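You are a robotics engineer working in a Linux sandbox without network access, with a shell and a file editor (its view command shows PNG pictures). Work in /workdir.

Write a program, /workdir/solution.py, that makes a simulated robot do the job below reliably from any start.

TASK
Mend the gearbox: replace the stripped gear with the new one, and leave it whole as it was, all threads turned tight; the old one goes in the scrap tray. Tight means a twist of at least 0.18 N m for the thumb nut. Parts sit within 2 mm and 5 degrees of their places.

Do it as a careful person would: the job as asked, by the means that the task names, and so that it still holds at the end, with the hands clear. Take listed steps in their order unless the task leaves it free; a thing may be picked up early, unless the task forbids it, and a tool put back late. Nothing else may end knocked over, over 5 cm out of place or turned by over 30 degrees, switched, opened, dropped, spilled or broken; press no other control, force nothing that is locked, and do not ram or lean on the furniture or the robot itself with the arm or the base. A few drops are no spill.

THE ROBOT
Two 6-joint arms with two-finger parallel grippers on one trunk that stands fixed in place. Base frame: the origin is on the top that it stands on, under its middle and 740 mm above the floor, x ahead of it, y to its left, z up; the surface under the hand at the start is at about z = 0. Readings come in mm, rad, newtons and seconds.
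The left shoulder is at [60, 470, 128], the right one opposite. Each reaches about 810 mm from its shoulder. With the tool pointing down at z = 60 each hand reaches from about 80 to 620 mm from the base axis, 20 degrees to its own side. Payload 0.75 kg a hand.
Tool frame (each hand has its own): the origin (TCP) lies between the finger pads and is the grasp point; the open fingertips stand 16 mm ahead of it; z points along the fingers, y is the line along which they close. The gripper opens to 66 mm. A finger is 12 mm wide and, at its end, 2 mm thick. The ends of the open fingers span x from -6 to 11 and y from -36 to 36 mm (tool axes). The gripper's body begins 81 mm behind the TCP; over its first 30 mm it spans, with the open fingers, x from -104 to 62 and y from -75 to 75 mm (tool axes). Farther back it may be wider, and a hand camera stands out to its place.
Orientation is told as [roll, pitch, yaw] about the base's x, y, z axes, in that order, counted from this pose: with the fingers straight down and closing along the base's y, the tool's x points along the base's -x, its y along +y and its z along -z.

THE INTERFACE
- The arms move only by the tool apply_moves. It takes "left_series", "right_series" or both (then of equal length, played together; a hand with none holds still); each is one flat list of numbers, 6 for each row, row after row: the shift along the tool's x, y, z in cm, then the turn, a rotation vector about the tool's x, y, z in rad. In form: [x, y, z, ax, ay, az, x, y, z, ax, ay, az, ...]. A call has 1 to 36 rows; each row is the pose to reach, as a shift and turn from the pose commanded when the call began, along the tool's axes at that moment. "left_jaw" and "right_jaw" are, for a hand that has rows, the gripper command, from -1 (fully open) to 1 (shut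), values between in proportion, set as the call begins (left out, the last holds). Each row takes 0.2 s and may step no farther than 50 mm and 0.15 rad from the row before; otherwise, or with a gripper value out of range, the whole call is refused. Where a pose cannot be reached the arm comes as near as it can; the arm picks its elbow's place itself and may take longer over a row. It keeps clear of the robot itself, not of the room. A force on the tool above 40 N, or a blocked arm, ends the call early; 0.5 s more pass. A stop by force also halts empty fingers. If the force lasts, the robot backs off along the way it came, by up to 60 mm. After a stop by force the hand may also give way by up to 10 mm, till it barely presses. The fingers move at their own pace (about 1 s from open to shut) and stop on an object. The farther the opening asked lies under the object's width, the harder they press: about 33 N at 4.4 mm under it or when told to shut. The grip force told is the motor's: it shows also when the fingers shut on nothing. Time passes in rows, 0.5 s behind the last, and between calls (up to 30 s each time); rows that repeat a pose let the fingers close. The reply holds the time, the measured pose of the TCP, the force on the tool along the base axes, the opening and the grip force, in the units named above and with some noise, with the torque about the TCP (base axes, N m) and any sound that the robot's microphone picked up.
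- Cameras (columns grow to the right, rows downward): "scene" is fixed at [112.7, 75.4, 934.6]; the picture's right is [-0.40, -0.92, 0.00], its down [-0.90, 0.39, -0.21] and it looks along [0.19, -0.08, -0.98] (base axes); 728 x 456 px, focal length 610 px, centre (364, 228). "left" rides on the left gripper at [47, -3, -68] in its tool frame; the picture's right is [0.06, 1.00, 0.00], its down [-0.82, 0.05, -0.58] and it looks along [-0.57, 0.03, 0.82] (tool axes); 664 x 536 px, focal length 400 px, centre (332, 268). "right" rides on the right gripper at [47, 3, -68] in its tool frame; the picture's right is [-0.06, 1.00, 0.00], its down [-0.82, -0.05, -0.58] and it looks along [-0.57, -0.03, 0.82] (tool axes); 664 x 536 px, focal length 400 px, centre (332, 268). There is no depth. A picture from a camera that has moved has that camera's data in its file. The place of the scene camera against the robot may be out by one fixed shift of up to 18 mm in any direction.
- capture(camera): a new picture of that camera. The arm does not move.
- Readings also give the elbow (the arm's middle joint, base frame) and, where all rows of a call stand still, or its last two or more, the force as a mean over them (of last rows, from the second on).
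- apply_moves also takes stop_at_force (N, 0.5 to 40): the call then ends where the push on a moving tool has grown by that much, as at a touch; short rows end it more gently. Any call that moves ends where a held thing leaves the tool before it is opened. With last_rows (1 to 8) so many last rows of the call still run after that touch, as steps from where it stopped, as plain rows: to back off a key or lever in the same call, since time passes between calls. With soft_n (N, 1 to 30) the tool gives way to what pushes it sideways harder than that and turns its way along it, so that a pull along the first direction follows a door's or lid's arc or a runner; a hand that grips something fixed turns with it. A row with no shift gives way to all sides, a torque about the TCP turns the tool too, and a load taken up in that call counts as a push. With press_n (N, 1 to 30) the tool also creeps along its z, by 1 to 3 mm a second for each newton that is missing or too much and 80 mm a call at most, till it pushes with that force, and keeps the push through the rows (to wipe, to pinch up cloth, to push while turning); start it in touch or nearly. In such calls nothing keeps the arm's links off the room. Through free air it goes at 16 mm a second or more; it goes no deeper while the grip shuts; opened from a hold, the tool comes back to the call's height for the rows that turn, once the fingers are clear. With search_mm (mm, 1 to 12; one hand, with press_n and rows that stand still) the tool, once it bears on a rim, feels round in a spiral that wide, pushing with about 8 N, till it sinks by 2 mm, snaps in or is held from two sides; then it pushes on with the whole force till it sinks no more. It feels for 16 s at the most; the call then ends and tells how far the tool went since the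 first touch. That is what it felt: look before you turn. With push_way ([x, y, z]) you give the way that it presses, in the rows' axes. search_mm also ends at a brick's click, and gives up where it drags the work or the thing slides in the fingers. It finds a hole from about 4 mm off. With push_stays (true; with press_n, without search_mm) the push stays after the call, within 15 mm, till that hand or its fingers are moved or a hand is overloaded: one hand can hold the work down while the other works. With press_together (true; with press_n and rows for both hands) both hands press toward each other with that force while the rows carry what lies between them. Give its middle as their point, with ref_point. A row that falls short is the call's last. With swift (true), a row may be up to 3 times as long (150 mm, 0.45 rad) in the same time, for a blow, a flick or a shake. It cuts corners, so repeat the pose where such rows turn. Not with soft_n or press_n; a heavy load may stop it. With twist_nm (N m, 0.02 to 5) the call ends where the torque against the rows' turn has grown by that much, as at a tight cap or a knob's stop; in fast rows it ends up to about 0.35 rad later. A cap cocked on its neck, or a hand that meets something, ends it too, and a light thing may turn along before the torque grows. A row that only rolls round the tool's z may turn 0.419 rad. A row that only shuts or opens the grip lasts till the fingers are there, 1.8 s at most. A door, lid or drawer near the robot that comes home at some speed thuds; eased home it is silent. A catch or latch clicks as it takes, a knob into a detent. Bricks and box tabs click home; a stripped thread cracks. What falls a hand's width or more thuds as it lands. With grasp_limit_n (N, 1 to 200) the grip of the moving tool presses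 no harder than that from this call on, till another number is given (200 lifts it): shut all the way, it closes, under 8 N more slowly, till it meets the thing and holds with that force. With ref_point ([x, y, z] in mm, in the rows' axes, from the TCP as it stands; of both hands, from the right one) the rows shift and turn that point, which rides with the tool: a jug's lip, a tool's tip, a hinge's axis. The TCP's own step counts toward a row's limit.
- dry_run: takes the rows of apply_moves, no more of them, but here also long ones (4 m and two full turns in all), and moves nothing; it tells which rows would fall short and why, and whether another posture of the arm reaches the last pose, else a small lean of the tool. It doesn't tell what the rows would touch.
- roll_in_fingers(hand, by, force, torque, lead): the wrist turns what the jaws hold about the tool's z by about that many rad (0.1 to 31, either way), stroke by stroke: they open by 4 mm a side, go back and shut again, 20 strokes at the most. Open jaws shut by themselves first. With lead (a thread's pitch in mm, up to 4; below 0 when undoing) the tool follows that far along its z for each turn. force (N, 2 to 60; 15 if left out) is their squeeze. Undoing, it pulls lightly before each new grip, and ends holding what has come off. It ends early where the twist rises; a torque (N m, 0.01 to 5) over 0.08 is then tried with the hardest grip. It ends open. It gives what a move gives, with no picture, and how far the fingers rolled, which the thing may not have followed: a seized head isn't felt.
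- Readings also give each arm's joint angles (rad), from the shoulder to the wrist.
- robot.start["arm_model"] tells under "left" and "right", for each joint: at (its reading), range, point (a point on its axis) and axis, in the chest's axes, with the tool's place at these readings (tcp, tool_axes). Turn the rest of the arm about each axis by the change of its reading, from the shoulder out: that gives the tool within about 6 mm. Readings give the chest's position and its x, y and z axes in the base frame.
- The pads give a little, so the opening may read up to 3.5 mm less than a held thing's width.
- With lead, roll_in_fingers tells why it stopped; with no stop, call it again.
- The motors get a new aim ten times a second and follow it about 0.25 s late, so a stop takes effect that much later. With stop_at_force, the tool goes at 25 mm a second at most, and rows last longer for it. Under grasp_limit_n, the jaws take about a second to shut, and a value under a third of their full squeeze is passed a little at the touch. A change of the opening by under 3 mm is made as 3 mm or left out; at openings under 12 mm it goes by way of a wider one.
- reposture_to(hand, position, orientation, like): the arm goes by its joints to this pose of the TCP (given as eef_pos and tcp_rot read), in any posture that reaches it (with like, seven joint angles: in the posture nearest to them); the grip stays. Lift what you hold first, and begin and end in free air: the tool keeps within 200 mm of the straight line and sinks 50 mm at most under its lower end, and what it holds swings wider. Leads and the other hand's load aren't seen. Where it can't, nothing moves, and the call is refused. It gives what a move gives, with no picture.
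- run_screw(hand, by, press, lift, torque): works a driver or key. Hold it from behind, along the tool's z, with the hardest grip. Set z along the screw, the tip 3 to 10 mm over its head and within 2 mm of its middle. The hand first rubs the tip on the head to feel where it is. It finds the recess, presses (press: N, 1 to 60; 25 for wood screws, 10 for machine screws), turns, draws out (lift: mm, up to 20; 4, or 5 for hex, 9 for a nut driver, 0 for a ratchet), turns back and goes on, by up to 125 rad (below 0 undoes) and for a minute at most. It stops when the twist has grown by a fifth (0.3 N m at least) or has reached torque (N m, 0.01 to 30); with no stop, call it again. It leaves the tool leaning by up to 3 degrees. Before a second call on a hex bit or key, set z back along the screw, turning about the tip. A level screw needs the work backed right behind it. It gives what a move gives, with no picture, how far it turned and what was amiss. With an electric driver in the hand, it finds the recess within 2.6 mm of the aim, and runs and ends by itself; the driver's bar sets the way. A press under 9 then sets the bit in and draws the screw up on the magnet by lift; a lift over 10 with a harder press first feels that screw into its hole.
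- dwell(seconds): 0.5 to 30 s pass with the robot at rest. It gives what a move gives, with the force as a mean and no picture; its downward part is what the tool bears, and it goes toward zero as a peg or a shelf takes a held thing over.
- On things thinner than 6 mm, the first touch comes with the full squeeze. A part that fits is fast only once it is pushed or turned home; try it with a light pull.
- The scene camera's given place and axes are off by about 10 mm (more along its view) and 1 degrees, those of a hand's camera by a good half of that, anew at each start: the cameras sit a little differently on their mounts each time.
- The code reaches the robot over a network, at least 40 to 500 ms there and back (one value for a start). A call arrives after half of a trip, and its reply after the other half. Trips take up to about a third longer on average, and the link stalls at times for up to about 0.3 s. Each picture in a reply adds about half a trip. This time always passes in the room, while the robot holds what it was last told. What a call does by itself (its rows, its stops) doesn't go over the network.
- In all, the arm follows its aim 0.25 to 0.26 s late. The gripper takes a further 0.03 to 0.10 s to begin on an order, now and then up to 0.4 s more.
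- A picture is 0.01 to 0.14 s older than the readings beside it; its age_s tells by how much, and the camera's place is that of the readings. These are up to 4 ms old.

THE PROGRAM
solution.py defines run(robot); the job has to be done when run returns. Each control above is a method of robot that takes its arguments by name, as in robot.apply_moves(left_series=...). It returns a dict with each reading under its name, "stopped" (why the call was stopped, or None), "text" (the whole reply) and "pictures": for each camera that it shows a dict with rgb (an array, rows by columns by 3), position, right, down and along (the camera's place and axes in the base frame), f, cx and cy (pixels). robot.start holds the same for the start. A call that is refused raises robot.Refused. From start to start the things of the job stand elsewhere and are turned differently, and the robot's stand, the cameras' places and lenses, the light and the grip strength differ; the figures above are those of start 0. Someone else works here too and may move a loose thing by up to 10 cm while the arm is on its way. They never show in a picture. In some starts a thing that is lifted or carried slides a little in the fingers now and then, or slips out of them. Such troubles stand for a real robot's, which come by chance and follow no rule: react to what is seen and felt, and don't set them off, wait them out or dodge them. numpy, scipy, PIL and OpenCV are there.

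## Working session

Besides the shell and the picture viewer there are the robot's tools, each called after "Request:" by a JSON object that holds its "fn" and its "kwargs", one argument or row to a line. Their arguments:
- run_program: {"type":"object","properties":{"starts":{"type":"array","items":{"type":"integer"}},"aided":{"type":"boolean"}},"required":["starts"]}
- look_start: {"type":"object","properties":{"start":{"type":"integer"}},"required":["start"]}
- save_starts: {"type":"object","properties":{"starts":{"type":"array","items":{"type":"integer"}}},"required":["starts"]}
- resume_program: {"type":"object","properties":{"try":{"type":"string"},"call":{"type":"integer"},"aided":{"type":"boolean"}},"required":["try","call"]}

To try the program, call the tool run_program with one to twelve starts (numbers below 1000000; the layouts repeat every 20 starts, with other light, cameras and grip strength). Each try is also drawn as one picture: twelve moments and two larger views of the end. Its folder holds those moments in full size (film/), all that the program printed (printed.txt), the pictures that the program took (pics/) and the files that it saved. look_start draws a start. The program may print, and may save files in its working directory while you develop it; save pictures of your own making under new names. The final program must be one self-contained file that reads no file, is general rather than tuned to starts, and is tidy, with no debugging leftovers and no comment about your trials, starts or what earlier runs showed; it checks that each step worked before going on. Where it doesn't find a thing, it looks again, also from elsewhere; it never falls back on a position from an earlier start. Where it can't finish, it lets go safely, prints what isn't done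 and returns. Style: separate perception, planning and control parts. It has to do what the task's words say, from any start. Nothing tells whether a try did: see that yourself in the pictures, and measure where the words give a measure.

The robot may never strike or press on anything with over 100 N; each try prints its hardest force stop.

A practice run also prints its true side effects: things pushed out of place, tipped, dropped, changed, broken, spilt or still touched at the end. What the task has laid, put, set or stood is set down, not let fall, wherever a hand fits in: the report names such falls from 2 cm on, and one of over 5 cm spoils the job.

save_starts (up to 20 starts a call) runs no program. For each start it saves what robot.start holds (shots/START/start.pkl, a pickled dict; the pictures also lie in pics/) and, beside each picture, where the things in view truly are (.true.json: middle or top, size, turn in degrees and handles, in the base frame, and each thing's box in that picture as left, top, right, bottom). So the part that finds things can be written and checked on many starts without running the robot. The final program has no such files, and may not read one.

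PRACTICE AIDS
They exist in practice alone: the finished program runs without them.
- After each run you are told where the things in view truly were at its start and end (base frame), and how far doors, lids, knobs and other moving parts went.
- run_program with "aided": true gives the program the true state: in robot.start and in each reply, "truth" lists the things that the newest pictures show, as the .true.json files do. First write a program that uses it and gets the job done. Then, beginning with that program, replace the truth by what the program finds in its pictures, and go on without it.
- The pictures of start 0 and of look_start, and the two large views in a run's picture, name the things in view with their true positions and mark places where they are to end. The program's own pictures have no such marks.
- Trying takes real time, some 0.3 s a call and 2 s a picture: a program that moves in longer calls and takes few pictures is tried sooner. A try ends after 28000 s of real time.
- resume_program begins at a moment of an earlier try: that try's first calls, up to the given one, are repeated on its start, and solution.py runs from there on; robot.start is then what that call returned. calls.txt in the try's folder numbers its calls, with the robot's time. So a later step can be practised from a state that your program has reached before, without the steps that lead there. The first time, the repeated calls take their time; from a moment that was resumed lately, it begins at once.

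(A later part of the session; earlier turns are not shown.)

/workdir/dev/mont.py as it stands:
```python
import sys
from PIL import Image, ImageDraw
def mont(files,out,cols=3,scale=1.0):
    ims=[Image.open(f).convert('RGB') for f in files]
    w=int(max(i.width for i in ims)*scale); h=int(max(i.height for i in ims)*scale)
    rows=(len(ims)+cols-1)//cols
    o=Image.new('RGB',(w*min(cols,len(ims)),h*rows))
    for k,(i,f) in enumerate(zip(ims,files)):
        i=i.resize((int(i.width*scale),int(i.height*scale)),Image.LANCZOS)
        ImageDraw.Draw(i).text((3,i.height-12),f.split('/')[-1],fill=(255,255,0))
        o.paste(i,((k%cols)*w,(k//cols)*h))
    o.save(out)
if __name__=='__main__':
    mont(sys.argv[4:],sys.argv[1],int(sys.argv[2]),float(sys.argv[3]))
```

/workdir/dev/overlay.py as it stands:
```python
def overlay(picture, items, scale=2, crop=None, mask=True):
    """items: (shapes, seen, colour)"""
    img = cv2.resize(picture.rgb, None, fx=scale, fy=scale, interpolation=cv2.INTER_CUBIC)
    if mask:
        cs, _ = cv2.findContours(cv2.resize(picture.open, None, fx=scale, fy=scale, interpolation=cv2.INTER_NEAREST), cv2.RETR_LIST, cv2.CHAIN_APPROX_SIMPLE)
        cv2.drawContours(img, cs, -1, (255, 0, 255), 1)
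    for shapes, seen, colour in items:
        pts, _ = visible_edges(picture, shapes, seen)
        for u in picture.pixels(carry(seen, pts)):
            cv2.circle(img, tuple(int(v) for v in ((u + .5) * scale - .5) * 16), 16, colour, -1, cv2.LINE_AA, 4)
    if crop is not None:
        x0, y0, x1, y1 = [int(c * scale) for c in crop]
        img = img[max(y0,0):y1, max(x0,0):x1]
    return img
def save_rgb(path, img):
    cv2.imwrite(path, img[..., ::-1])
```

Request:
{"fn": "run_program", "kwargs": {
  "starts": [313,317,323],
  "aided": true
}}

```text
start 313: the program ran to its end; ended at 1473 s after 814 calls; force stops 0; side effects: none; picture: runs/042_start313/film.png
truly, at the start (base frame, mm): gearbox housing middle [303.0, 25.0, 58.0], turned -91.0 degrees; new gear middle [284.0, 361.0, 20.0], turned 14.0 degrees; blue gear middle [286.0, 35.0, 65.0], turned -91.0 degrees; red gear middle [286.0, -4.0, 73.0], turned -91.0 degrees; bridge bar middle [286.0, 35.0, 89.0], turned -91.0 degrees; thumb nut middle [287.0, 129.0, 100.0], turned -91.0 degrees; thumb nut middle [285.0, -59.0, 100.0], turned -91.0 degrees; stripped gear middle [287.0, 74.0, 57.0], turned -91.0 degrees; scrap top [331.0, -174.0, 14.0], turned -87.0 degrees; scrap tray middle [331.0, -174.0, 23.0], turned -87.0 degrees; repair board middle [316.0, 94.0, 9.0], turned -87.0 degrees; gearbox leaflet middle [606.0, 87.0, 133.0], turned -93.0 degrees; duster middle [374.0, -421.0, 16.0], its own corners [[296.0, -471.0, 1.0], [269.0, -395.0, 10.0], [463.0, -411.0, 1.0], [377.0, -510.0, 4.0]], 30% lying open
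truly, at the end (base frame, mm): gearbox housing middle [303.0, 25.0, 58.0], turned -91.0 degrees; new gear middle [284.0, 361.0, 20.0], turned 14.0 degrees; blue gear middle [134.0, 75.0, 10.0], turned -71.0 degrees; red gear middle [145.0, -79.0, 10.0], turned -111.0 degrees; bridge bar middle [277.0, 243.0, 14.0], turned -136.0 degrees; thumb nut middle [337.0, 218.0, 17.0], turned -118.0 degrees; thumb nut middle [248.0, -163.0, 17.0], turned 122.0 degrees; stripped gear middle [130.0, 151.0, 10.0], turned -71.0 degrees; scrap top [331.0, -174.0, 14.0], turned -87.0 degrees; duster middle [374.0, -421.0, 16.0], its own corners [[296.0, -471.0, 1.0], [269.0, -395.0, 10.0], [463.0, -411.0, 1.0], [377.0, -510.0, 4.0]], 30% lying open; scrap tray middle [331.0, -174.0, 23.0], turned -87.0 degrees; laundry tub middle [340.0, 622.0, 45.0], turned 180.0 degrees; repair board middle [316.0, 93.0, 9.0], turned -87.0 degrees
Setback: the part slipped out of the fingers.
Setback: the stripped gear cannot be passed on.
Setback: the stripped gear cannot be passed on.
Setback: the stripped gear cannot be passed on.
Setback: the stripped gear cannot be passed on.
Setback: the stripped gear cannot be passed on.
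Setback: the stripped gear cannot be passed on.
Setback: the stripped gear cannot be passed on.
Not done: put the stripped gear in the scrap tray
real 1559 s

start 317: the program ran to its end; ended at 644 s after 362 calls; force stops 0; side effects: none; picture: runs/042_start317/film.png
truly, at the start (base frame, mm): gearbox housing middle [351.0, 30.0, 58.0], turned -108.0 degrees; new gear middle [225.0, 221.0, 20.0], turned 151.0 degrees; blue gear middle [338.0, 45.0, 65.0], turned -108.0 degrees; red gear middle [326.0, 8.0, 73.0], turned -108.0 degrees; bridge bar middle [338.0, 45.0, 89.0], turned -108.0 degrees; thumb nut middle [367.0, 134.0, 100.0], turned -108.0 degrees; thumb nut middle [309.0, -44.0, 100.0], turned -108.0 degrees; stripped gear middle [350.0, 82.0, 57.0], turned -108.0 degrees; scrap top [377.0, -195.0, 14.0], turned -87.0 degrees; repair board middle [361.0, 73.0, 9.0], turned -87.0 degrees; scrap tray middle [377.0, -195.0, 23.0], turned -87.0 degrees; gearbox leaflet middle [651.0, 5.0, 133.0], turned -85.0 degrees; duster middle [424.0, -471.0, 16.0], its own corners [[346.0, -521.0, 1.0], [319.0, -445.0, 10.0], [513.0, -461.0, 1.0], [427.0, -560.0, 4.0]], 30% lying open
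truly, at the end (base frame, mm): gearbox housing middle [351.0, 30.0, 58.0], turned -108.0 degrees; new gear middle [225.0, 221.0, 20.0], turned 151.0 degrees; blue gear middle [298.0, 211.0, 20.0], turned -61.0 degrees; red gear middle [183.0, -82.0, 10.0], turned -105.0 degrees; bridge bar middle [352.0, 260.0, 14.0], turned -52.0 degrees; thumb nut middle [258.0, 153.0, 17.0], turned -167.0 degrees; thumb nut middle [282.0, -151.0, 17.0], turned 172.0 degrees; stripped gear middle [379.0, -194.0, 24.0], turned -110.0 degrees; scrap top [378.0, -194.0, 14.0], turned -87.0 degrees; duster middle [424.0, -471.0, 16.0], its own corners [[346.0, -521.0, 1.0], [319.0, -445.0, 10.0], [513.0, -461.0, 1.0], [427.0, -560.0, 4.0]], 30% lying open; scrap tray middle [378.0, -194.0, 23.0], turned -87.0 degrees; orange club t-shirt middle [400.0, 563.0, 39.0], its own corners (two of the hem, then the upper outer ends) [[405.0, 644.0, 6.0], [423.0, 568.0, 5.0], [302.0, 547.0, 5.0], [473.0, 624.0, 7.0]], the middle of its top edge [348.0, 471.0, 6.0], 17% lying open; laundry tub middle [390.0, 572.0, 45.0], turned 180.0 degrees; repair board middle [361.0, 73.0, 9.0], turned -87.0 degrees
Setback: something is in the way under the stripped gear.
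real 656 s

start 323: the program ran to its end; ended at 586 s after 332 calls; force stops 0; side effects: none; picture: runs/042_start323/film.png
truly, at the start (base frame, mm): gearbox housing middle [342.0, 50.0, 58.0], turned -95.0 degrees; new gear middle [215.0, 221.0, 16.0], turned 95.0 degrees; blue gear middle [326.0, 61.0, 65.0], turned -95.0 degrees; red gear middle [323.0, 22.0, 73.0], turned -95.0 degrees; bridge bar middle [326.0, 61.0, 89.0], turned -95.0 degrees; thumb nut middle [334.0, 155.0, 100.0], turned -95.0 degrees; thumb nut middle [319.0, -33.0, 100.0], turned -95.0 degrees; stripped gear middle [329.0, 100.0, 57.0], turned -95.0 degrees; scrap top [375.0, -218.0, 14.0], turned -90.0 degrees; repair board middle [375.0, 50.0, 9.0], turned -90.0 degrees; scrap tray middle [375.0, -218.0, 23.0], turned -90.0 degrees; gearbox leaflet middle [658.0, 15.0, 133.0], turned -87.0 degrees; duster middle [425.0, -471.0, 16.0], its own corners [[347.0, -521.0, 1.0], [319.0, -444.0, 10.0], [513.0, -461.0, 1.0], [427.0, -560.0, 4.0]], 30% lying open
truly, at the end (base frame, mm): gearbox housing middle [342.0, 49.0, 58.0], turned -95.0 degrees; new gear middle [214.0, 221.0, 16.0], turned 95.0 degrees; blue gear middle [191.0, 299.0, 10.0], turned -46.0 degrees; red gear middle [118.0, 70.0, 10.0], turned -92.0 degrees; bridge bar middle [160.0, 153.0, 4.0], turned -72.0 degrees; thumb nut middle [348.0, 344.0, 17.0], turned -103.0 degrees; thumb nut middle [294.0, -141.0, 17.0], turned -175.0 degrees; stripped gear middle [373.0, -221.0, 24.0], turned -93.0 degrees; scrap top [375.0, -218.0, 14.0], turned -90.0 degrees; duster middle [425.0, -471.0, 16.0], its own corners [[347.0, -521.0, 1.0], [319.0, -444.0, 10.0], [513.0, -461.0, 1.0],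 [427.0, -560.0, 4.0]], 30% lying open; scrap tray middle [375.0, -218.0, 23.0], turned -90.0 degrees; orange club t-shirt middle [400.0, 563.0, 39.0], its own corners (two of the hem, then the upper outer ends) [[404.0, 644.0, 6.0], [423.0, 568.0, 5.0], [301.0, 547.0, 5.0], [473.0, 624.0, 7.0]], the middle of its top edge [347.0, 471.0, 6.0], 17% lying open; laundry tub middle [390.0, 572.0, 45.0], turned -180.0 degrees; repair board middle [375.0, 50.0, 9.0], turned -90.0 degrees
real 614 s
```

```bash
cd /workdir && grep -n "STEP" runs/042_start323/trace.txt; awk '/STEP 4/,/STEP 5/' runs/042_start323/trace.txt | cut -c1-200; grep see_fingers runs/042_start323/trace.txt; echo ------; awk '/STEP 3/,/cannot be passed/' runs/042_start313/trace.txt | grep -E "STEP|choose|>|!!" | cut -c1-200 | head -60; cat runs/041_start323/pics/293_left.json; cat dev/lib.py
```

```text
3:#1 t2 == STEP 0 survey CK
22:#32 t91 == STEP 1 take_out left nut CK
75:#120 t241 == STEP 2 take_out right nut CK
128:#220 t403 == STEP 3 take_out bar CK
141:#244 t442 == STEP 4 take_out red gear CK
154:#264 t474 == STEP 5 take_out blue gear CK
167:#285 t507 == STEP 6 scrap stripped gear CK
#244 t442 == STEP 4 take_out red gear CK
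#244 t442   choose_grasp red gear None = left [ 0.  0. 24.] None
#244 t442 > pick_up red gear left [ 0.  0. 24.]
#247 t448   see_gearbox  = True [0.84 n141 c1 d(-0.7 -0.1 -0.3|0.0 0.1)]
#249 t449   see_gearbox  = True [0.87 n134 c1 d(-0.1 0.2 0.1|0.0 0.1)]
#250 t452   settle 0 0.64 stretch 541
#251 t452   settle 0 0.72 stretch 541
#254 t458   fit_part  red gear [321.9  22.8 124.5]  = [321.9  22.8 124.6] [0.97 n173 c0 d(-0.0 0.0 0.1|0.1 0.3)]
#254 t458 > lay_aside red gear
#254 t458   choose_spot left red gear [-0.   0.1 23.2] [321.9  22.8 124.6] None = [118.  75.   0.] [118.   75.1  23.2]
#257 t464   fit_part  red gear [117.5  74.1  24.1]  = [117.5  74.1  24. ] [0.97 n173 c0 d(0.0 -0.0 -0.1|-0.1 0.1)]
#259 t468 > let_go red gear
#263 t472   fit_part  red gear [117.9  74.5  -1.8]  = [117.3  74.8  -1.9] [0.99 n245 c0 d(-0.4 -0.6 -0.1|0.3 0.7)]
#264 t474 == STEP 5 take_out blue gear CK
#0 t0   see_fingers  65.90 = True [0.98 n124 c4 d(9.5 -1.6 -6.3|0.2 -0.1)]
#0 t0   see_fingers  65.90 = True [0.99 n128 c3 d(-4.6 -2.8 -2.8|-0.2 -0.1)]
------
#287 t519 == STEP 3 take_out bar CK
#287 t519   choose_grasp bar None = left [ 0.   0.  17.5] None
#287 t519 > pick_up bar left [ 0.   0.  17.5]
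#299 t540 > lay_aside bar
#299 t540   choose_spot left bar [-0.9 -0.  17. ] [288.1  35.2 124.5] None = [280. 243.  10.] [280.6 243.6  27. ]
#303 t548 > let_go bar
#308 t553 == STEP 4 take_out red gear CK
#308 t553   choose_grasp red gear None = right [ 0.  0. 24.] None
#308 t553 > pick_up red gear right [ 0.  0. 24.]
#325 t584 > lay_aside red gear
#325 t584   choose_spot right red gear [-0.5  0.  24.4] [288.   -3.3 118.2] None = [145. -78.   0.] [144.9 -78.5  24.4]
#329 t592 > let_go red gear
#334 t597 == STEP 5 take_out blue gear CK
#334 t597   choose_grasp blue gear None = left [ 0.  0. 24.] None
#334 t597 > pick_up blue gear left [ 0.  0. 24.]
#345 t618 > lay_aside blue gear
#345 t618   choose_spot left blue gear [ 0.5 -0.  24.3] [289.   34.8 116.4] None = [136.  75.   0.] [136.1  74.6  24.3]
#350 t627 > let_go blue gear
#355 t632 == STEP 6 scrap stripped gear CK
#355 t632   choose_grasp stripped gear  = left [ 0.  0. 24.] right
#355 t632 > pick_up stripped gear left [ 0.  0. 24.]
#367 t652 > lay_aside stripped gear right
#367 t652   choose_spot left stripped gear [-0.8 -0.  23.6] [288.9  73.8 122.8] right = [130. 150.   0.] [130.  150.9  23.6]
#371 t669 > let_go stripped gear
#375 t674   choose_grasp stripped gear  = left [ 0.  0. 24.] right
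#375 t674 > pick_up stripped gear left [ 0.  0. 24.]
#387 t693 > lay_aside stripped gear right
#387 t693   choose_spot left stripped gear [-0.9 -0.  24.8] [130.6 149.4 120.9] right = [130. 150.   0.] [129.9 150.8  24.8]
#391 t708 > let_go stripped gear
#395 t712   choose_grasp stripped gear  = left [ 0.  0. 24.] right
#395 t712 > pick_up stripped gear left [ 0.  0. 24.]
#407 t732 > lay_aside stripped gear right
#407 t732   choose_spot left stripped gear [-0.7 -0.1 24.5] [130.3 149.2 121.2] right = [130. 150.   0.] [129.9 150.6  24.5]
#411 t747 > let_go stripped gear
#415 t751 > recover
#417 t756   choose_grasp stripped gear  = left [ 0.  0. 24.] right
#417 t756 > pick_up stripped gear left [ 0.  0. 24.]
#430 t777 > lay_aside stripped gear right
#430 t777   choose_spot left stripped gear [-0.8 -0.1 24.5] [129.3 149.2 121.8] right = [130. 150.   0.] [129.9 150.7  24.5]
#434 t792 > let_go stripped gear
#438 t796   choose_grasp stripped gear  = left [ 0.  0. 24.] right
#438 t796 > pick_up stripped gear left [ 0.  0. 24.]
#451 t817 > lay_aside stripped gear right
#451 t817   choose_spot left stripped gear [-0.5 -0.  25.1] [131.  148.2 121.6] right = [130. 150.   0.] [130.  150.6  25.1]
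#455 t832 > let_go stripped gear
#459 t836   choose_grasp stripped gear  = left [ 0.  0. 24.] right
#459 t836 > pick_up stripped gear left [ 0.  0. 24.]
#470 t855 > lay_aside stripped gear right
#470 t855   choose_spot left stripped gear [-1.8 -0.  24.6] [131.1 147.3 121.3] right = [130. 150.   0.] [129.8 151.7  24.7]
#474 t870 > let_go stripped gear
#478 t874 > recover
#480 t879   choose_grasp stripped gear  = left [ 0.  0. 24.] right
#480 t879 > pick_up stripped gear left [ 0.  0. 24.]
#491 t895 > lay_aside stripped gear right
#491 t895   choose_spot left stripped gear [-1.6  0.  24.1] [131.  149.3 122.9] right = [130. 150.   0.] [129.7 151.6  24.1]
#495 t910 > let_go stripped gear
#499 t915   choose_grasp stripped gear  = left [ 0.  0. 24.] right
#499 t915 > pick_up stripped gear left [ 0.  0. 24.]
#510 t933 > lay_aside stripped gear right
#510 t933   choose_spot left stripped gear [-0.1 -0.3 27.1] [130.4 151.2 119.8] right = [130. 150.   0.] [130.1 150.2  27.1]
{"position": [333.1, 150.7, 182.1], "right": [0.9985, -0.038, -0.0378], "down": [-0.0084, -0.8081, 0.5889], "along": [-0.0529, -0.5877, -0.8074], "f": 399.9, "cx": 332.0, "cy": 268.0, "age_s": 0.107}"""dev: load src/*.py into one namespace"""
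import glob, sys
import numpy as np
np.set_printoptions(precision=2, suppress=True, linewidth=160)
for _f in sorted(glob.glob('/workdir/src/*.py')):
    exec(compile(open(_f).read(), _f, 'exec'))
exec(open('/workdir/dev/overlay.py').read())
exec(open('/workdir/dev/harness.py').read())
def load_pic(path):
    d=undump(path); p=Picture.__new__(Picture); p.rgb=d['rgb'] if 'rgb' in d else np.ascontiguousarray(cv2.imread(path.replace('/p_','/i_').replace('.pkl','.jpg'))[...,::-1]); p.side,p.joints=d.get('side'),d.get('joints'); p.focal=d['f']; p.middle=d['middle']; p.camera=d['camera']
    p.tones=cv2.GaussianBlur(np.sqrt(p.rgb.astype(np.float32)/255),(0,0),0.7); p.open=np.ones(p.rgb.shape[:2],np.uint8)
    p.cover_fingers(inverse(d['tool'])@d['camera'],d['opening']); p.d=d; return p
```

```bash
cd /workdir && cat src/10_head.py | sed -n 1,330p
```

```text
"""Mend the gearbox: swap the stripped gear for the new one and close the box again.

Lengths are in mm and angles in rad. A pose is a 4x4 matrix; a small change of
pose is a 6-vector (shift, then rotation vector).

  Geometry     poses and the arm's kinematics
  Perception   shapes of the things, edge fitting, self-calibration, search by colour
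  Control      moves that allow for sag and friction, and the gripper
  Planning     which hand, which grasp, where to look from, where to lay a part
  Job          the skills built from these, and the steps in their order, each one checked
"""
from contextlib import suppress
from copy import copy
from dataclasses import dataclass
from functools import cached_property, lru_cache
from itertools import product

import cv2
import numpy as np
from scipy.spatial.transform import Rotation


# =====================================================================
# Geometry
# =====================================================================

SIDES = ("left", "right")
X, Y, Z = np.eye(3)
TOOL_DOWN = np.diag([-1.0, 1.0, -1.0])
FINGERTIP = 16.0


def unit(v):
    return v / np.linalg.norm(v, axis=-1, keepdims=True)


def wrapped(angle):
    return (angle + np.pi) % (2 * np.pi) - np.pi


def turn(vector):
    """Rotation matrix of a rotation vector."""
    return cv2.Rodrigues(np.asarray(vector, float))[0]


def turn_vector(matrix):
    return Rotation.from_matrix(matrix).as_rotvec()


def pose(place=(0, 0, 0), axes=np.eye(3)):
    matrix = np.eye(4)
    matrix[:3, :3], matrix[:3, 3] = axes, place
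    return matrix


def flat_pose(x, y, z=0.0, yaw=0.0):
    return pose((x, y, z), turn(yaw * Z))


def inverse(matrix):
    return pose(-matrix[:3, :3].T @ matrix[:3, 3], matrix[:3, :3].T)


def carry(matrix, points):
    """Points taken through a pose."""
    return np.asarray(points, float) @ matrix[:3, :3].T + matrix[:3, 3]


def shifted(matrix, shift):
    return pose(matrix[:3, 3] + shift, matrix[:3, :3])


def at_height(matrix, z):
    return shifted(matrix, (z - matrix[2, 3]) * Z)


def change(step):
    """The pose that stands for a small change."""
    return pose(step[:3], turn(step[3:]))


def change_between(old, new):
    """The small change, along old's own axes, that leads from old to new."""
    relative = inverse(old) @ new
    return np.r_[relative[:3, 3], turn_vector(relative[:3, :3])]


def adjoint(matrix):
    """Takes a small change from a pose's own axes to those that it is given in."""
    axes = matrix[:3, :3]
    return np.block([[axes, np.cross(matrix[:3, 3], axes.T).T], [np.zeros((3, 3)), axes]])


def pose_numbers(tool):
    """A tool's pose as the robot tells it: place, then roll, pitch and yaw."""
    return np.r_[tool[:3, 3], Rotation.from_matrix(tool[:3, :3] @ TOOL_DOWN.T).as_euler("xyz")]


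def numbered_pose(values):
    return pose(values[:3], Rotation.from_euler("xyz", values[3:]).as_matrix() @ TOOL_DOWN)


def read_pose(reply, side):
    return numbered_pose(np.r_[reply[side + "_eef_pos"], reply[side + "_tcp_rot"]])


def spread(*sigmas):
    return np.diag(np.square(np.asarray(sigmas, float)))


def yaw_of(matrix):
    return np.arctan2(matrix[1, 0], matrix[0, 0])


def turned_like(matrix, other):
    """A pose turned about its own z until its y points as nearly as can be along the other's."""
    x, y, _ = other[:3, 1] @ matrix[:3, :3]
    return matrix @ flat_pose(0, 0, 0, np.arctan2(-x, y))


def tilt_of(matrix):
    return np.arccos(np.clip(matrix[2, 2], -1, 1))


def levelled(matrix):
    return flat_pose(*matrix[:3, 3], yaw_of(matrix))


class Chain:
    """Kinematics of one arm as its motors tell it."""
    FULL_STRETCH = 584.0    # from shoulder to wrist; beyond it the arm steers badly

    def __init__(self, model, chest):
        self.used = [j for j, axis in enumerate(model["axis"]) if any(axis)]
        self.axes = unit(np.array(model["axis"], float)[self.used])
        self.points = np.array(model["point"], float)[self.used] + chest
        self.at = np.array(model["at"], float)[self.used]
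        self.limits = np.array(model["range"], float)[self.used]
        tool_axes = Rotation.from_matrix(np.array(model["tool_axes"]).T).as_matrix()
        self.tool = pose(np.array(model["tcp"]) + chest, tool_axes)
        self.shoulder = self.points[1]
        self.roll_way = np.sign(self.axes[5] @ self.tool[:3, 2])
        self.wrist_length = np.linalg.norm(self.tool[:3, 3] - self.points[4])

    def forward(self, joints):
        """The tool's pose, and how it moves (shift, turn; base axes) with each joint."""
        link, axes, points = np.eye(4), [], []
        for axis, point, angle in zip(self.axes, self.points, joints - self.at):
            axes.append(link[:3, :3] @ axis)
            points.append(link[:3, :3] @ point + link[:3, 3])
            rotation = turn(axis * angle)
            link = link @ pose(point - rotation @ point, rotation)
        tool = link @ self.tool
        return tool, np.c_[np.cross(axes, tool[:3, 3] - np.array(points)), axes].T

    def wrist(self, tool):
        return tool[:3, 3] - self.wrist_length * tool[:3, 2]

    def stretch(self, tool):
        return np.linalg.norm(self.wrist(tool) - self.shoulder)

    def eased(self, tool):
        """A pose leant about the fingertips as far as it takes to keep the arm from straightening out."""
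        over, tip = self.stretch(tool) - self.FULL_STRETCH, pose(FINGERTIP * Z)
        if over <= 0:
            return tool
        axis = np.cross(Z, unit(self.wrist(tool) - self.shoulder) @ tool[:3, :3])
        lean = min(over / (self.wrist_length + FINGERTIP) / np.linalg.norm(axis), 0.2)
        return tool @ tip @ pose(axes=turn(lean * unit(axis))) @ inverse(tip)

    def solve(self, target, seed):
        """Joint angles near seed that give the target pose, or come closest."""
        joints = np.array(seed, float)
        for _ in range(40):
            tool, rates = self.forward(joints)
            miss = np.r_[target[:3, 3] - tool[:3, 3], 200 * turn_vector(target[:3, :3] @ tool[:3, :3].T)]
            if np.abs(miss).max() < 0.01:
                break
            rates[3:] *= 200
            step = np.linalg.solve(rates.T @ rates + 4 * np.eye(6), rates.T @ miss)
            joints += step * min(1.0, 0.3 / np.abs(step).max())
        return joints

    def posture(self, target):
        """Joint angles for a target pose: elbow up, the wrist bent its usual way, each roll within half a turn."""
        seed = self.at.copy()
        now, wanted = (self.points[4] - self.shoulder)[:2], (self.wrist(target) - self.shoulder)[:2]
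        seed[0] += self.axes[0, 2] * wrapped(np.arctan2(wanted[1], wanted[0]) - np.arctan2(now[1], now[0]))
        tool, rates = self.forward(seed)
        seed[5] += np.sign(rates[5, 5]) * wrapped(yaw_of(target) - yaw_of(tool))
        joints = self.solve(target, seed)
        if joints[4] < 0:
            joints = self.solve(target, joints * (1, 1, 1, 1, -1, 1) + (0, 0, 0, np.pi, 0, np.pi))
        joints[3:] = wrapped(joints[3:])
        return joints
```

```bash
cd /workdir && cat src/30_fit.py | sed -n 1,330p
```

```text
# =====================================================================
# Perception: pictures, search by colour, fitting shapes to edges
# =====================================================================

# Ranges of log(red / green), log(blue / green) and log(brightness), taken against the board.
COLOURS = {
    "green": ((-0.11, 0.09), (-0.09, 0.09), (-1.0, 0.6)),
    "grey": ((0.11, 0.33), (-0.04, 0.24), (-0.5, 9)),
    "white": ((0.11, 0.33), (-0.04, 0.24), (0.25, 9)),
    "wood": ((0.27, 0.52), (-0.33, -0.07), (0.0, 9)),
    "red": ((0.55, 9), (-0.25, 0.3), (-9, 9)),
    "blue": ((-9, 0.15), (0.28, 9), (-9, 9)),
    "brass": ((0.15, 0.7), (-9, -0.34), (-9, 9)),
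}


class Picture:
    def __init__(self, data, side=None, joints=None):
        self.side, self.joints = side, joints
        self.rgb = np.asarray(data["rgb"], np.uint8)
        self.focal, self.middle = data["f"], np.array([data["cx"], data["cy"]]) - 0.5
        axes = np.array([data["right"], data["down"], data["along"]], float).T
        self.camera = pose(data["position"], Rotation.from_matrix(axes).as_matrix())
        self.tones = cv2.GaussianBlur(np.sqrt(self.rgb.astype(np.float32) / 255), (0, 0), 0.7)
        self.open = np.ones(self.rgb.shape[:2], np.uint8)

    def pixels(self, points):
        """Pixels of points in the camera's frame."""
        return points[..., :2] / np.maximum(points[..., 2:], 1.0) * self.focal + self.middle

    def cover_fingers(self, mount, opening):
        for outline in on_both_fingers(FINGER_COVER, opening):
            corners = self.pixels(carry(inverse(mount), outline))
            cv2.fillPoly(self.open, [corners.round().astype(np.int32)], 0)
        self.open = cv2.erode(self.open, np.ones((7, 7), np.uint8))

    def uncovered(self):
        whole = copy(self)
        whole.open = np.ones_like(self.open)
        return whole

    def shows(self, points):
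        """Which points, in the camera's frame, fall on an uncovered part of the picture."""
        spots = self.pixels(points).round().astype(int)
        inside = (points[:, 2] > 20) & np.all((spots > 3) & (spots < np.array(self.open.shape[::-1]) - 4), axis=1)
        inside[inside] = self.open[spots[inside, 1], spots[inside, 0]] > 0
        return inside

    @cached_property
    def tints(self):
        """Each pixel's colour against that of the green board, which takes out light and colour cast."""
        red, green, blue = np.log(cv2.GaussianBlur(self.rgb, (0, 0), 1.0).astype(np.float32) + 4).transpose(2, 0, 1)
        tints = np.dstack([red - green, blue - green, np.maximum(np.maximum(red, green), blue)])
        board = (red < green - 0.04) & (blue < green + 0.05) & (red + blue < 2 * green - 0.14) & (green > 3.5)
        board &= self.open > 0
        usual = (-0.19, -0.1, np.median(tints[..., 2][self.open > 0]) - 0.3)
        return tints - np.float32(np.median(tints[board], axis=0) if board.sum() > 3000 else usual)

    def colour_at(self, name, points, unseen):
        """How well points in the base frame match a colour ("red", "not red", "red or blue"), from 0 to 1."""
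        ahead = carry(inverse(self.camera), points.reshape(-1, 3))
        shown = self.shows(ahead)
        columns, rows = self.pixels(ahead[shown]).round().astype(int).T
        tints, match = self.tints[rows, columns], 0
        for low, high in (np.transpose(COLOURS[word]) for word in name.split() if word in COLOURS):
            inside = np.minimum(tints - low, high - tints) / (0.05, 0.05, 0.25) + 0.5
            match = np.maximum(match, np.clip(inside, 0, 1).prod(1))
        if name.endswith("glare"):
            match = np.maximum(match, self.rgb[rows, columns, :2].min(1) > 245)
        values = np.full(len(ahead), unseen, np.float32)
        values[shown] = 1 - match if name.startswith("not") else match
        return values.reshape(points.shape[:-1])

    @cached_property
    def edge_gaps(self):
        """For each of eight directions, how far each pixel is from an edge that runs that way."""
        smooth = cv2.GaussianBlur(self.tones, (0, 0), 1.0)
        slopes = np.array([cv2.Sobel(smooth, cv2.CV_32F, *order) for order in ((1, 0), (0, 1))])
        strongest = (slopes ** 2).sum(0).argmax(-1)
        across, down = np.take_along_axis(slopes, strongest[None, ..., None], -1)[..., 0]
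        edges = cv2.Canny(np.int16(1000 * across), np.int16(1000 * down), 45, 80, L2gradient=True) > 0
        way = np.arctan2(across, -down)
        return np.array([cv2.distanceTransform(np.uint8(~edges | (np.abs(np.sin(way - k * np.pi / 8)) > 0.4)),
                                               cv2.DIST_L2, 3) for k in range(8)])

    def edges_across(self, spots, ways, reach):
        """Offsets and strengths of the edges met when going across each spot's way."""
        normals = ways[:, ::-1] * (1, -1)
        offsets = np.arange(-reach - 1, reach + 1.1, 0.5)
        profile = 0
        for along in (-1.2, 0, 1.2):
            track = ((spots + along * ways)[:, None] + offsets[:, None] * normals[:, None]).astype(np.float32)
            profile = profile + cv2.remap(self.tones, track[..., 0], track[..., 1], cv2.INTER_CUBIC,
                                          borderMode=cv2.BORDER_REPLICATE) / 3
        slope = profile[:, 2:] - profile[:, :-2]
        grey = slope.mean(2, keepdims=True)
        slope = np.sqrt(grey[..., 0] ** 2 + 4 * ((slope - grey) ** 2).sum(2))
        before, here, after = slope[:, :-2], slope[:, 1:-1], slope[:, 2:]
        peak = (here > before) & (here >= after)
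        exact = offsets[2:-2] + 0.25 * (before - after) / np.minimum(before - 2 * here + after, -1e-9)
        return normals, np.where(peak, exact, 0), peak * (here ** 2 / (here ** 2 + 0.02 ** 2)) ** 2


def level_grid(xs, ys, z):
    return np.stack(np.broadcast_arrays(xs[:, None], ys[None, :], z), axis=-1).astype(float)


def search_colours(picture, colours, near, reach, turns=(0.0,), cell=3.0, count=3):
    """The level poses, within reach of near, at which a pattern of colours matches best; with their scores."""
    margin = int(max(np.linalg.norm(points, axis=1).max() for _, _, points in colours) / cell) + 1
    half = int(reach / cell)
    steps, size = cell * np.arange(-half - margin, half + margin + 1), 2 * half + 1
    layers = [picture.colour_at(name, level_grid(near[0, 3] + steps, near[1, 3] + steps, near[2, 3] + z), 0.25)
              for name, z, _ in colours]
    yaws = yaw_of(near) + np.asarray(turns)
    scores = np.ones((len(yaws), size, size), np.float32)
    for score, yaw in zip(scores, yaws):
        for layer, (_, _, points) in zip(layers, colours):
            corners = (points @ turn(yaw * Z)[:2, :2].T / cell).round().astype(int) + margin
            score *= sum(layer[i:i + size, j:j + size] for i, j in corners) / len(corners)
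    best = cv2.GaussianBlur(scores.max(0), (0, 0), 0.8) ** (1 / len(colours))
    found, apart = [], int(20 / cell)
    for _ in range(count):
        i, j = np.unravel_index(best.argmax(), best.shape)
        place = near[:3, 3] + cell * np.array([i - half, j - half, 0])
        found.append((flat_pose(*place, yaws[scores[:, i, j].argmax()]), best[i, j]))
        best[max(i - apart, 0):i + apart, max(j - apart, 0):j + apart] = 0
    return found


def likeness(pictures, part, places, axes, width):
    """How well a part matches the pictures' edges and colours at each of many poses, given by its waist."""
    def placed(points):
        return places[:, None] + (points - part.kind.waist * Z) @ axes.transpose(0, 2, 1)

    points, ways = part.kind.wire
    outline, further = placed(points), placed(points + ways)
    inner, outer = (placed(lifted(flat, part.kind.waist)) for flat in (part.kind.face[1][::2], part.kind.around[::2]))
    total, weight = 0, 0.4
    for picture in pictures:
        back = inverse(picture.camera)
        ahead = carry(back, outline)
        shown = picture.shows(ahead.reshape(-1, 3)).reshape(ahead.shape[:2])
        spots = picture.pixels(ahead[shown])
        along = picture.pixels(carry(back, further[shown])) - spots
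        way = np.round(np.arctan2(along[:, 1], along[:, 0]) * 8 / np.pi).astype(int) % 8
        columns, rows = spots.round().astype(int).T
        near = np.zeros(shown.shape)
        near[shown] = np.exp(-(picture.edge_gaps[way, rows, columns] * ahead[shown, 2] / picture.focal / width) ** 2)
        colour = picture.colour_at(part.colour, inner, 0.5).mean(1)
        colour *= 1 - 0.6 * picture.colour_at(part.colour, outer, 0.5).mean(1)
        total, weight = total + near.mean(1) * colour, weight + shown.mean(1)
    return total / weight


def search_poses(pictures, part, places, axes, random):
    """Improve the best of many guessed poses by trial and error; give those that differ, the best first."""
    swing, tries = 1 / np.array(part.kind.size)[[1, 0, 0]], 30
    for width, kept in ((6, 400), (4, 200), (3, 100), (2, 60), (1.5, 40), (1.2, 40)):
        scores = likeness(pictures, part, places, axes, width).reshape(-1, tries)
        best = np.argsort(-scores.max(1))[:kept]
        scores, best = scores.max(1)[best], best * tries + scores.argmax(1)[best]
        winners, tries = list(zip(places[best], axes[best], scores)), min(30, 4800 // kept)
        steps = random.normal(size=(kept, tries, 6)) * width * random.random((kept, tries, 1))
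        steps[:, 0] = 0
        steps = steps.reshape(-1, 6)
        places = np.repeat(places[best], tries, 0) + steps[:, :3] * (1, 1, 2)
        axes = np.repeat(axes[best], tries, 0) @ Rotation.from_rotvec(steps[:, 3:] * swing).as_matrix()
    found = []
    for place, turned, score in winners:
        if score > 0.16 and all(np.linalg.norm(place - part.kind.middle_of(other)) > 15 for other in found):
            found.append(pose(place, turned) @ pose(-part.kind.waist * Z))
    return found


def plain_underside(picture, seen, others):
    """For a gear taken to show its underside: above zero if it is plain about its bore, below if a hub is there."""
    eye, points = inverse(seen)[:3, 3], lifted(rings(6.5, 8, 9.5, 11, 12.5), 0)
    points = carry(seen, points[~np.any([shape.hides(eye, points) for shape in others], axis=0)])
    columns, rows = picture.pixels(points[picture.shows(points)]).round().astype(int).T
    return 0.07 - np.std(picture.tints[rows, columns, 2]) if eye[2] < 0 and len(rows) > 20 else 0.0


@dataclass
class Fit:
    seen: np.ndarray     # the thing's pose in the camera's frame
    doubt: np.ndarray    # its covariance, along the thing's own axes
    share: float         # the share of its visible outline that lies on edges
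    count: int           # how many points of the outline are visible
    cost: float          # how far it lies from what was expected (squared, in sigmas)

    @property
    def merit(self):
        return self.share - 0.002 * self.cost


def visible_edges(picture, shapes, seen):
    eye = inverse(seen)[:3, 3]
    points, ways = joined(shape.edges(eye) for shape in shapes)
    keep = picture.shows(carry(seen, points))
    points, ways = points[keep], ways[keep]
    keep = ~np.any([shape.hides(eye, points) for shape in shapes], axis=0)
    return points[keep], ways[keep]


def pixel_rates(picture, seen, points, normals):
    """How fast each point moves along its normal in the picture as the pose changes."""
    ahead = carry(seen, points)
    pull = np.c_[normals, -(normals * ahead[:, :2]).sum(1) / ahead[:, 2]] * picture.focal / ahead[:, 2:]
    pull = pull @ seen[:3, :3]
    return np.c_[pull, np.cross(points, pull)]


def refine(picture, shapes, expected, doubt, start, widths):
    """Draw the outline onto nearby edges, looking less far in each round."""
    seen, belief, clutter = start, np.linalg.inv(doubt), 0.15
    for width in widths:
        points, ways = visible_edges(picture, shapes, seen)
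        if len(points) < 12:
            return Fit(expected, doubt, 0.0, 0, 0.0)
        spots = picture.pixels(carry(seen, points))
        ways = unit(picture.pixels(carry(seen, points + 0.01 * ways)) - spots + 1e-9)
        normals, offsets, strengths = picture.edges_across(spots, ways, int(2.5 * width + 2))
        rates = pixel_rates(picture, seen, points, normals)
        gone, step = change_between(expected, seen), np.zeros(6)
        for _ in range(4):
            misses = offsets - (rates @ step)[:, None]
            votes = strengths * np.exp(-0.5 * (misses / width) ** 2)
            total = votes.sum(1) + clutter
            weights, pulls = votes.sum(1) / total, (votes * misses).sum(1) / total
            noise = 4 * width ** 2
            information = (rates.T * weights) @ rates / noise + belief
            step += np.linalg.solve(information, rates.T @ pulls / noise - belief @ (gone + step))
        seen = seen @ change(step)
    gone = change_between(expected, seen)
    return Fit(seen, np.linalg.inv(information), weights.mean() * (1 + clutter), len(points), gone @ belief @ gone)


def fit_shapes(picture, shapes, expected, doubt):
    """Best fit of the shapes near an expected pose; where that is vague, from several beginnings."""
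    points, _ = visible_edges(picture, shapes, expected)
    if len(points) < 12:
        return Fit(expected, doubt, 0.0, 0, 0.0)
    root = np.linalg.cholesky(doubt)
    rates = np.vstack([pixel_rates(picture, expected, points, np.tile(way, (len(points), 1))) for way in np.eye(2)])
    _, sizes, modes = np.linalg.svd(rates @ root / np.sqrt(len(points)), full_matrices=False)
    steps = [np.zeros(6)]
    for size, mode in zip(sizes[:3], modes[:3]):
        if size > 5:
            steps = [step + root @ mode * far for step in steps for far in (0, -1.5, 1.5)]
    widest = np.clip(0.8 * np.linalg.norm(sizes), 3, 12)
    widths = [w for w in (12, 8, 5.5, 4, 2.5, 1.5) if w <= widest + 1]
    fits = [refine(picture, shapes, expected, doubt, expected @ change(step), widths) for step in steps]
    best = max(fits, key=lambda fit: fit.merit)
    return refine(picture, shapes, expected, doubt, best.seen, (1.5, 1, 1))


def fit_thing(picture, kind, expected, doubt, others=()):
    """Fit a thing by its plain outline and then, if it is close enough, by its teeth."""
    fit = fit_shapes(picture, kind.shapes + list(others), expected, doubt)
    if not kind.teeth or not fit.count or np.linalg.norm(fit.seen[:3, 3]) > 6 * kind.size[0] + 70:
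        return fit
    doubt = doubt + spread(0, 0, 0, 0, 0, 1)
    starts = [fit.seen @ flat_pose(0, 0, 0, phase * 2 * np.pi / kind.teeth) for phase in (-0.25, 0, 0.25, 0.5)]
    fits = [refine(picture, kind.detail + list(others), expected, doubt, start, (3, 2, 1.5, 1, 1)) for start in starts]
    return max(fits, key=lambda fit: fit.merit)


# =====================================================================
# Perception: self-calibration
# =====================================================================

class Calibration:
    """Kalman filter over what the readings get wrong, and over the gearbox's place.

    For each arm it holds the joints' offsets, a shift of its foot, the camera's seat
    on the hand, and a small wobble of the hand that fades as the arm moves on.
    """
    OFFSETS, FOOT, SEAT, WOBBLE = slice(0, 6), slice(6, 9), slice(9, 15), slice(15, 21)
    WOBBLE_SIGMAS = [0.3] * 3 + [0.002] * 3
    ARM_SIGMAS = ([0.015, 0.015, 0.015, 0.035, 0.035, 0.05] + [3.0] * 3
                  + [4.0, 4.0, 6.5] + [0.007] * 3 + WOBBLE_SIGMAS)
    GEARBOX = slice(42, 45)

    def __init__(self, chains, mounts):
        self.chains, self.mounts = chains, mounts
        self.slots = {side: slice(21 * k, 21 * k + 21) for k, side in enumerate(chains)}
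        self.state = np.zeros(45)
        self.doubt = spread(*self.ARM_SIGMAS, *self.ARM_SIGMAS, 100, 100, 1)

    def tool(self, side, joints, state=None):
        """Where the tool truly is at these readings."""
        own = (self.state if state is None else state)[self.slots[side]]
        tool, _ = self.chains[side].forward(joints + own[self.OFFSETS])
        return shifted(tool, own[self.FOOT]) @ change(own[self.WOBBLE])

    def joints(self, side, tool, seed=None):
        """The readings at which the tool truly has this pose."""
        own, chain = self.state[self.slots[side]], self.chains[side]
        target = shifted(tool @ inverse(change(own[self.WOBBLE])), -own[self.FOOT])
        true = chain.posture(target) if seed is None else chain.solve(target, seed + own[self.OFFSETS])
        return true - own[self.OFFSETS]

    def mount(self, side, state=None):
        """The camera's pose in the tool frame."""
        own = (self.state if state is None else state)[self.slots[side]]
        return self.mounts[side] @ change(own[self.SEAT])

    def camera(self, side, joints, state=None):
        return self.tool(side, joints, state) @ self.mount(side, state)

    def gearbox(self, state=None):
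        x, y, yaw = (self.state if state is None else state)[self.GEARBOX]
        return flat_pose(x, y, 0, yaw)

    def put_gearbox(self, where):
        self.state[self.GEARBOX] = where[0, 3], where[1, 3], yaw_of(where)

    def gearbox_moved(self, sigma):
        self.doubt[self.GEARBOX, self.GEARBOX] += spread(sigma, sigma, sigma / 100)

    def arm_moved(self, side, distance):
        index = np.arange(45)[self.slots[side]][self.WOBBLE]
        kept = np.exp(-distance / 150)
        self.state[index] *= kept
        self.doubt[index] *= kept
        self.doubt[:, index] *= kept
        self.doubt[index, index] += (1 - kept ** 2) * np.square(self.WOBBLE_SIGMAS)
```

```bash
cd /workdir && ls runs/042_start323/ | tr '\n' ' ' | cut -c1-900; echo; python3 dev/mont.py /tmp/m.png 3 0.9 runs/042_start323/i_249.jpg runs/041_start323/pics/293_left.png runs/042_start323/i_254.jpg; cat runs/041_start323/printed.txt | head -3; diff <(head -300 runs/041_start323/calls.txt | awk '{print $4}') <(head -300 runs/042_start323/calls.txt | awk '{print $4}') | head -5; sed -n 225,256p runs/041_start323/calls.txt | tr '\n' ';'
```

```text
calls.txt ck_1.pkl ck_120.pkl ck_220.pkl ck_244.pkl ck_264.pkl ck_285.pkl ck_32.pkl ck_329.pkl film film.png i_006.jpg i_008.jpg i_010.jpg i_012.jpg i_014.jpg i_017.jpg i_020.jpg i_022.jpg i_024.jpg i_026.jpg i_028.jpg i_031.jpg i_035.jpg i_037.jpg i_041.jpg i_051.jpg i_060.jpg i_069.jpg i_078.jpg i_087.jpg i_097.jpg i_105.jpg i_111.jpg i_114.jpg i_119.jpg i_124.jpg i_126.jpg i_134.jpg i_143.jpg i_157.jpg i_165.jpg i_173.jpg i_181.jpg i_193.jpg i_203.jpg i_210.jpg i_214.jpg i_219.jpg i_224.jpg i_226.jpg i_234.jpg i_237.jpg i_243.jpg i_247.jpg i_249.jpg i_254.jpg i_257.jpg i_263.jpg i_267.jpg i_269.jpg i_276.jpg i_279.jpg i_284.jpg i_289.jpg i_291.jpg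 i_296.jpg i_299.jpg i_305.jpg i_310.jpg i_312.jpg i_319.jpg i_322.jpg i_328.jpg p_006.pkl p_008.pkl p_010.pkl p_012.pkl p_014.pkl p_017.pkl p_020.pkl p_022.pkl p_024.pkl p_026.pkl p_028.pkl p_031.pkl p_035.pkl p_037.pkl p_041.pkl p_051.pkl p

Setback: the fingers closed to 5.5 mm, not to 17.8 mm.
Setback: the fingers closed to 5.5 mm, not to 17.8 mm.
Setback: the fingers closed to 5.5 mm, not to 17.8 mm.
0a1
> apply_moves
33d33
< capture
37c37
225 401.3 s apply_moves;226 401.4 s capture;227 403.8 s apply_moves;228 408.0 s apply_moves;229 408.1 s capture;230 409.9 s apply_moves;231 410.0 s capture;232 412.0 s apply_moves;233 413.2 s apply_moves;234 414.4 s apply_moves;235 415.5 s apply_moves;236 416.7 s apply_moves;237 417.5 s apply_moves;238 419.2 s apply_moves;239 422.2 s apply_moves;240 424.0 s apply_moves;241 424.1 s capture;242 427.6 s apply_moves;243 429.8 s apply_moves;244 429.9 s capture;245 433.0 s apply_moves;246 434.2 s apply_moves;247 435.0 s apply_moves;248 436.3 s apply_moves;249 438.3 s apply_moves;250 438.4 s capture;251 440.9 s apply_moves;252 443.5 s apply_moves;253 443.6 s capture;254 445.3 s apply_moves;255 445.4 s capture;256 447.5 s apply_moves;
```

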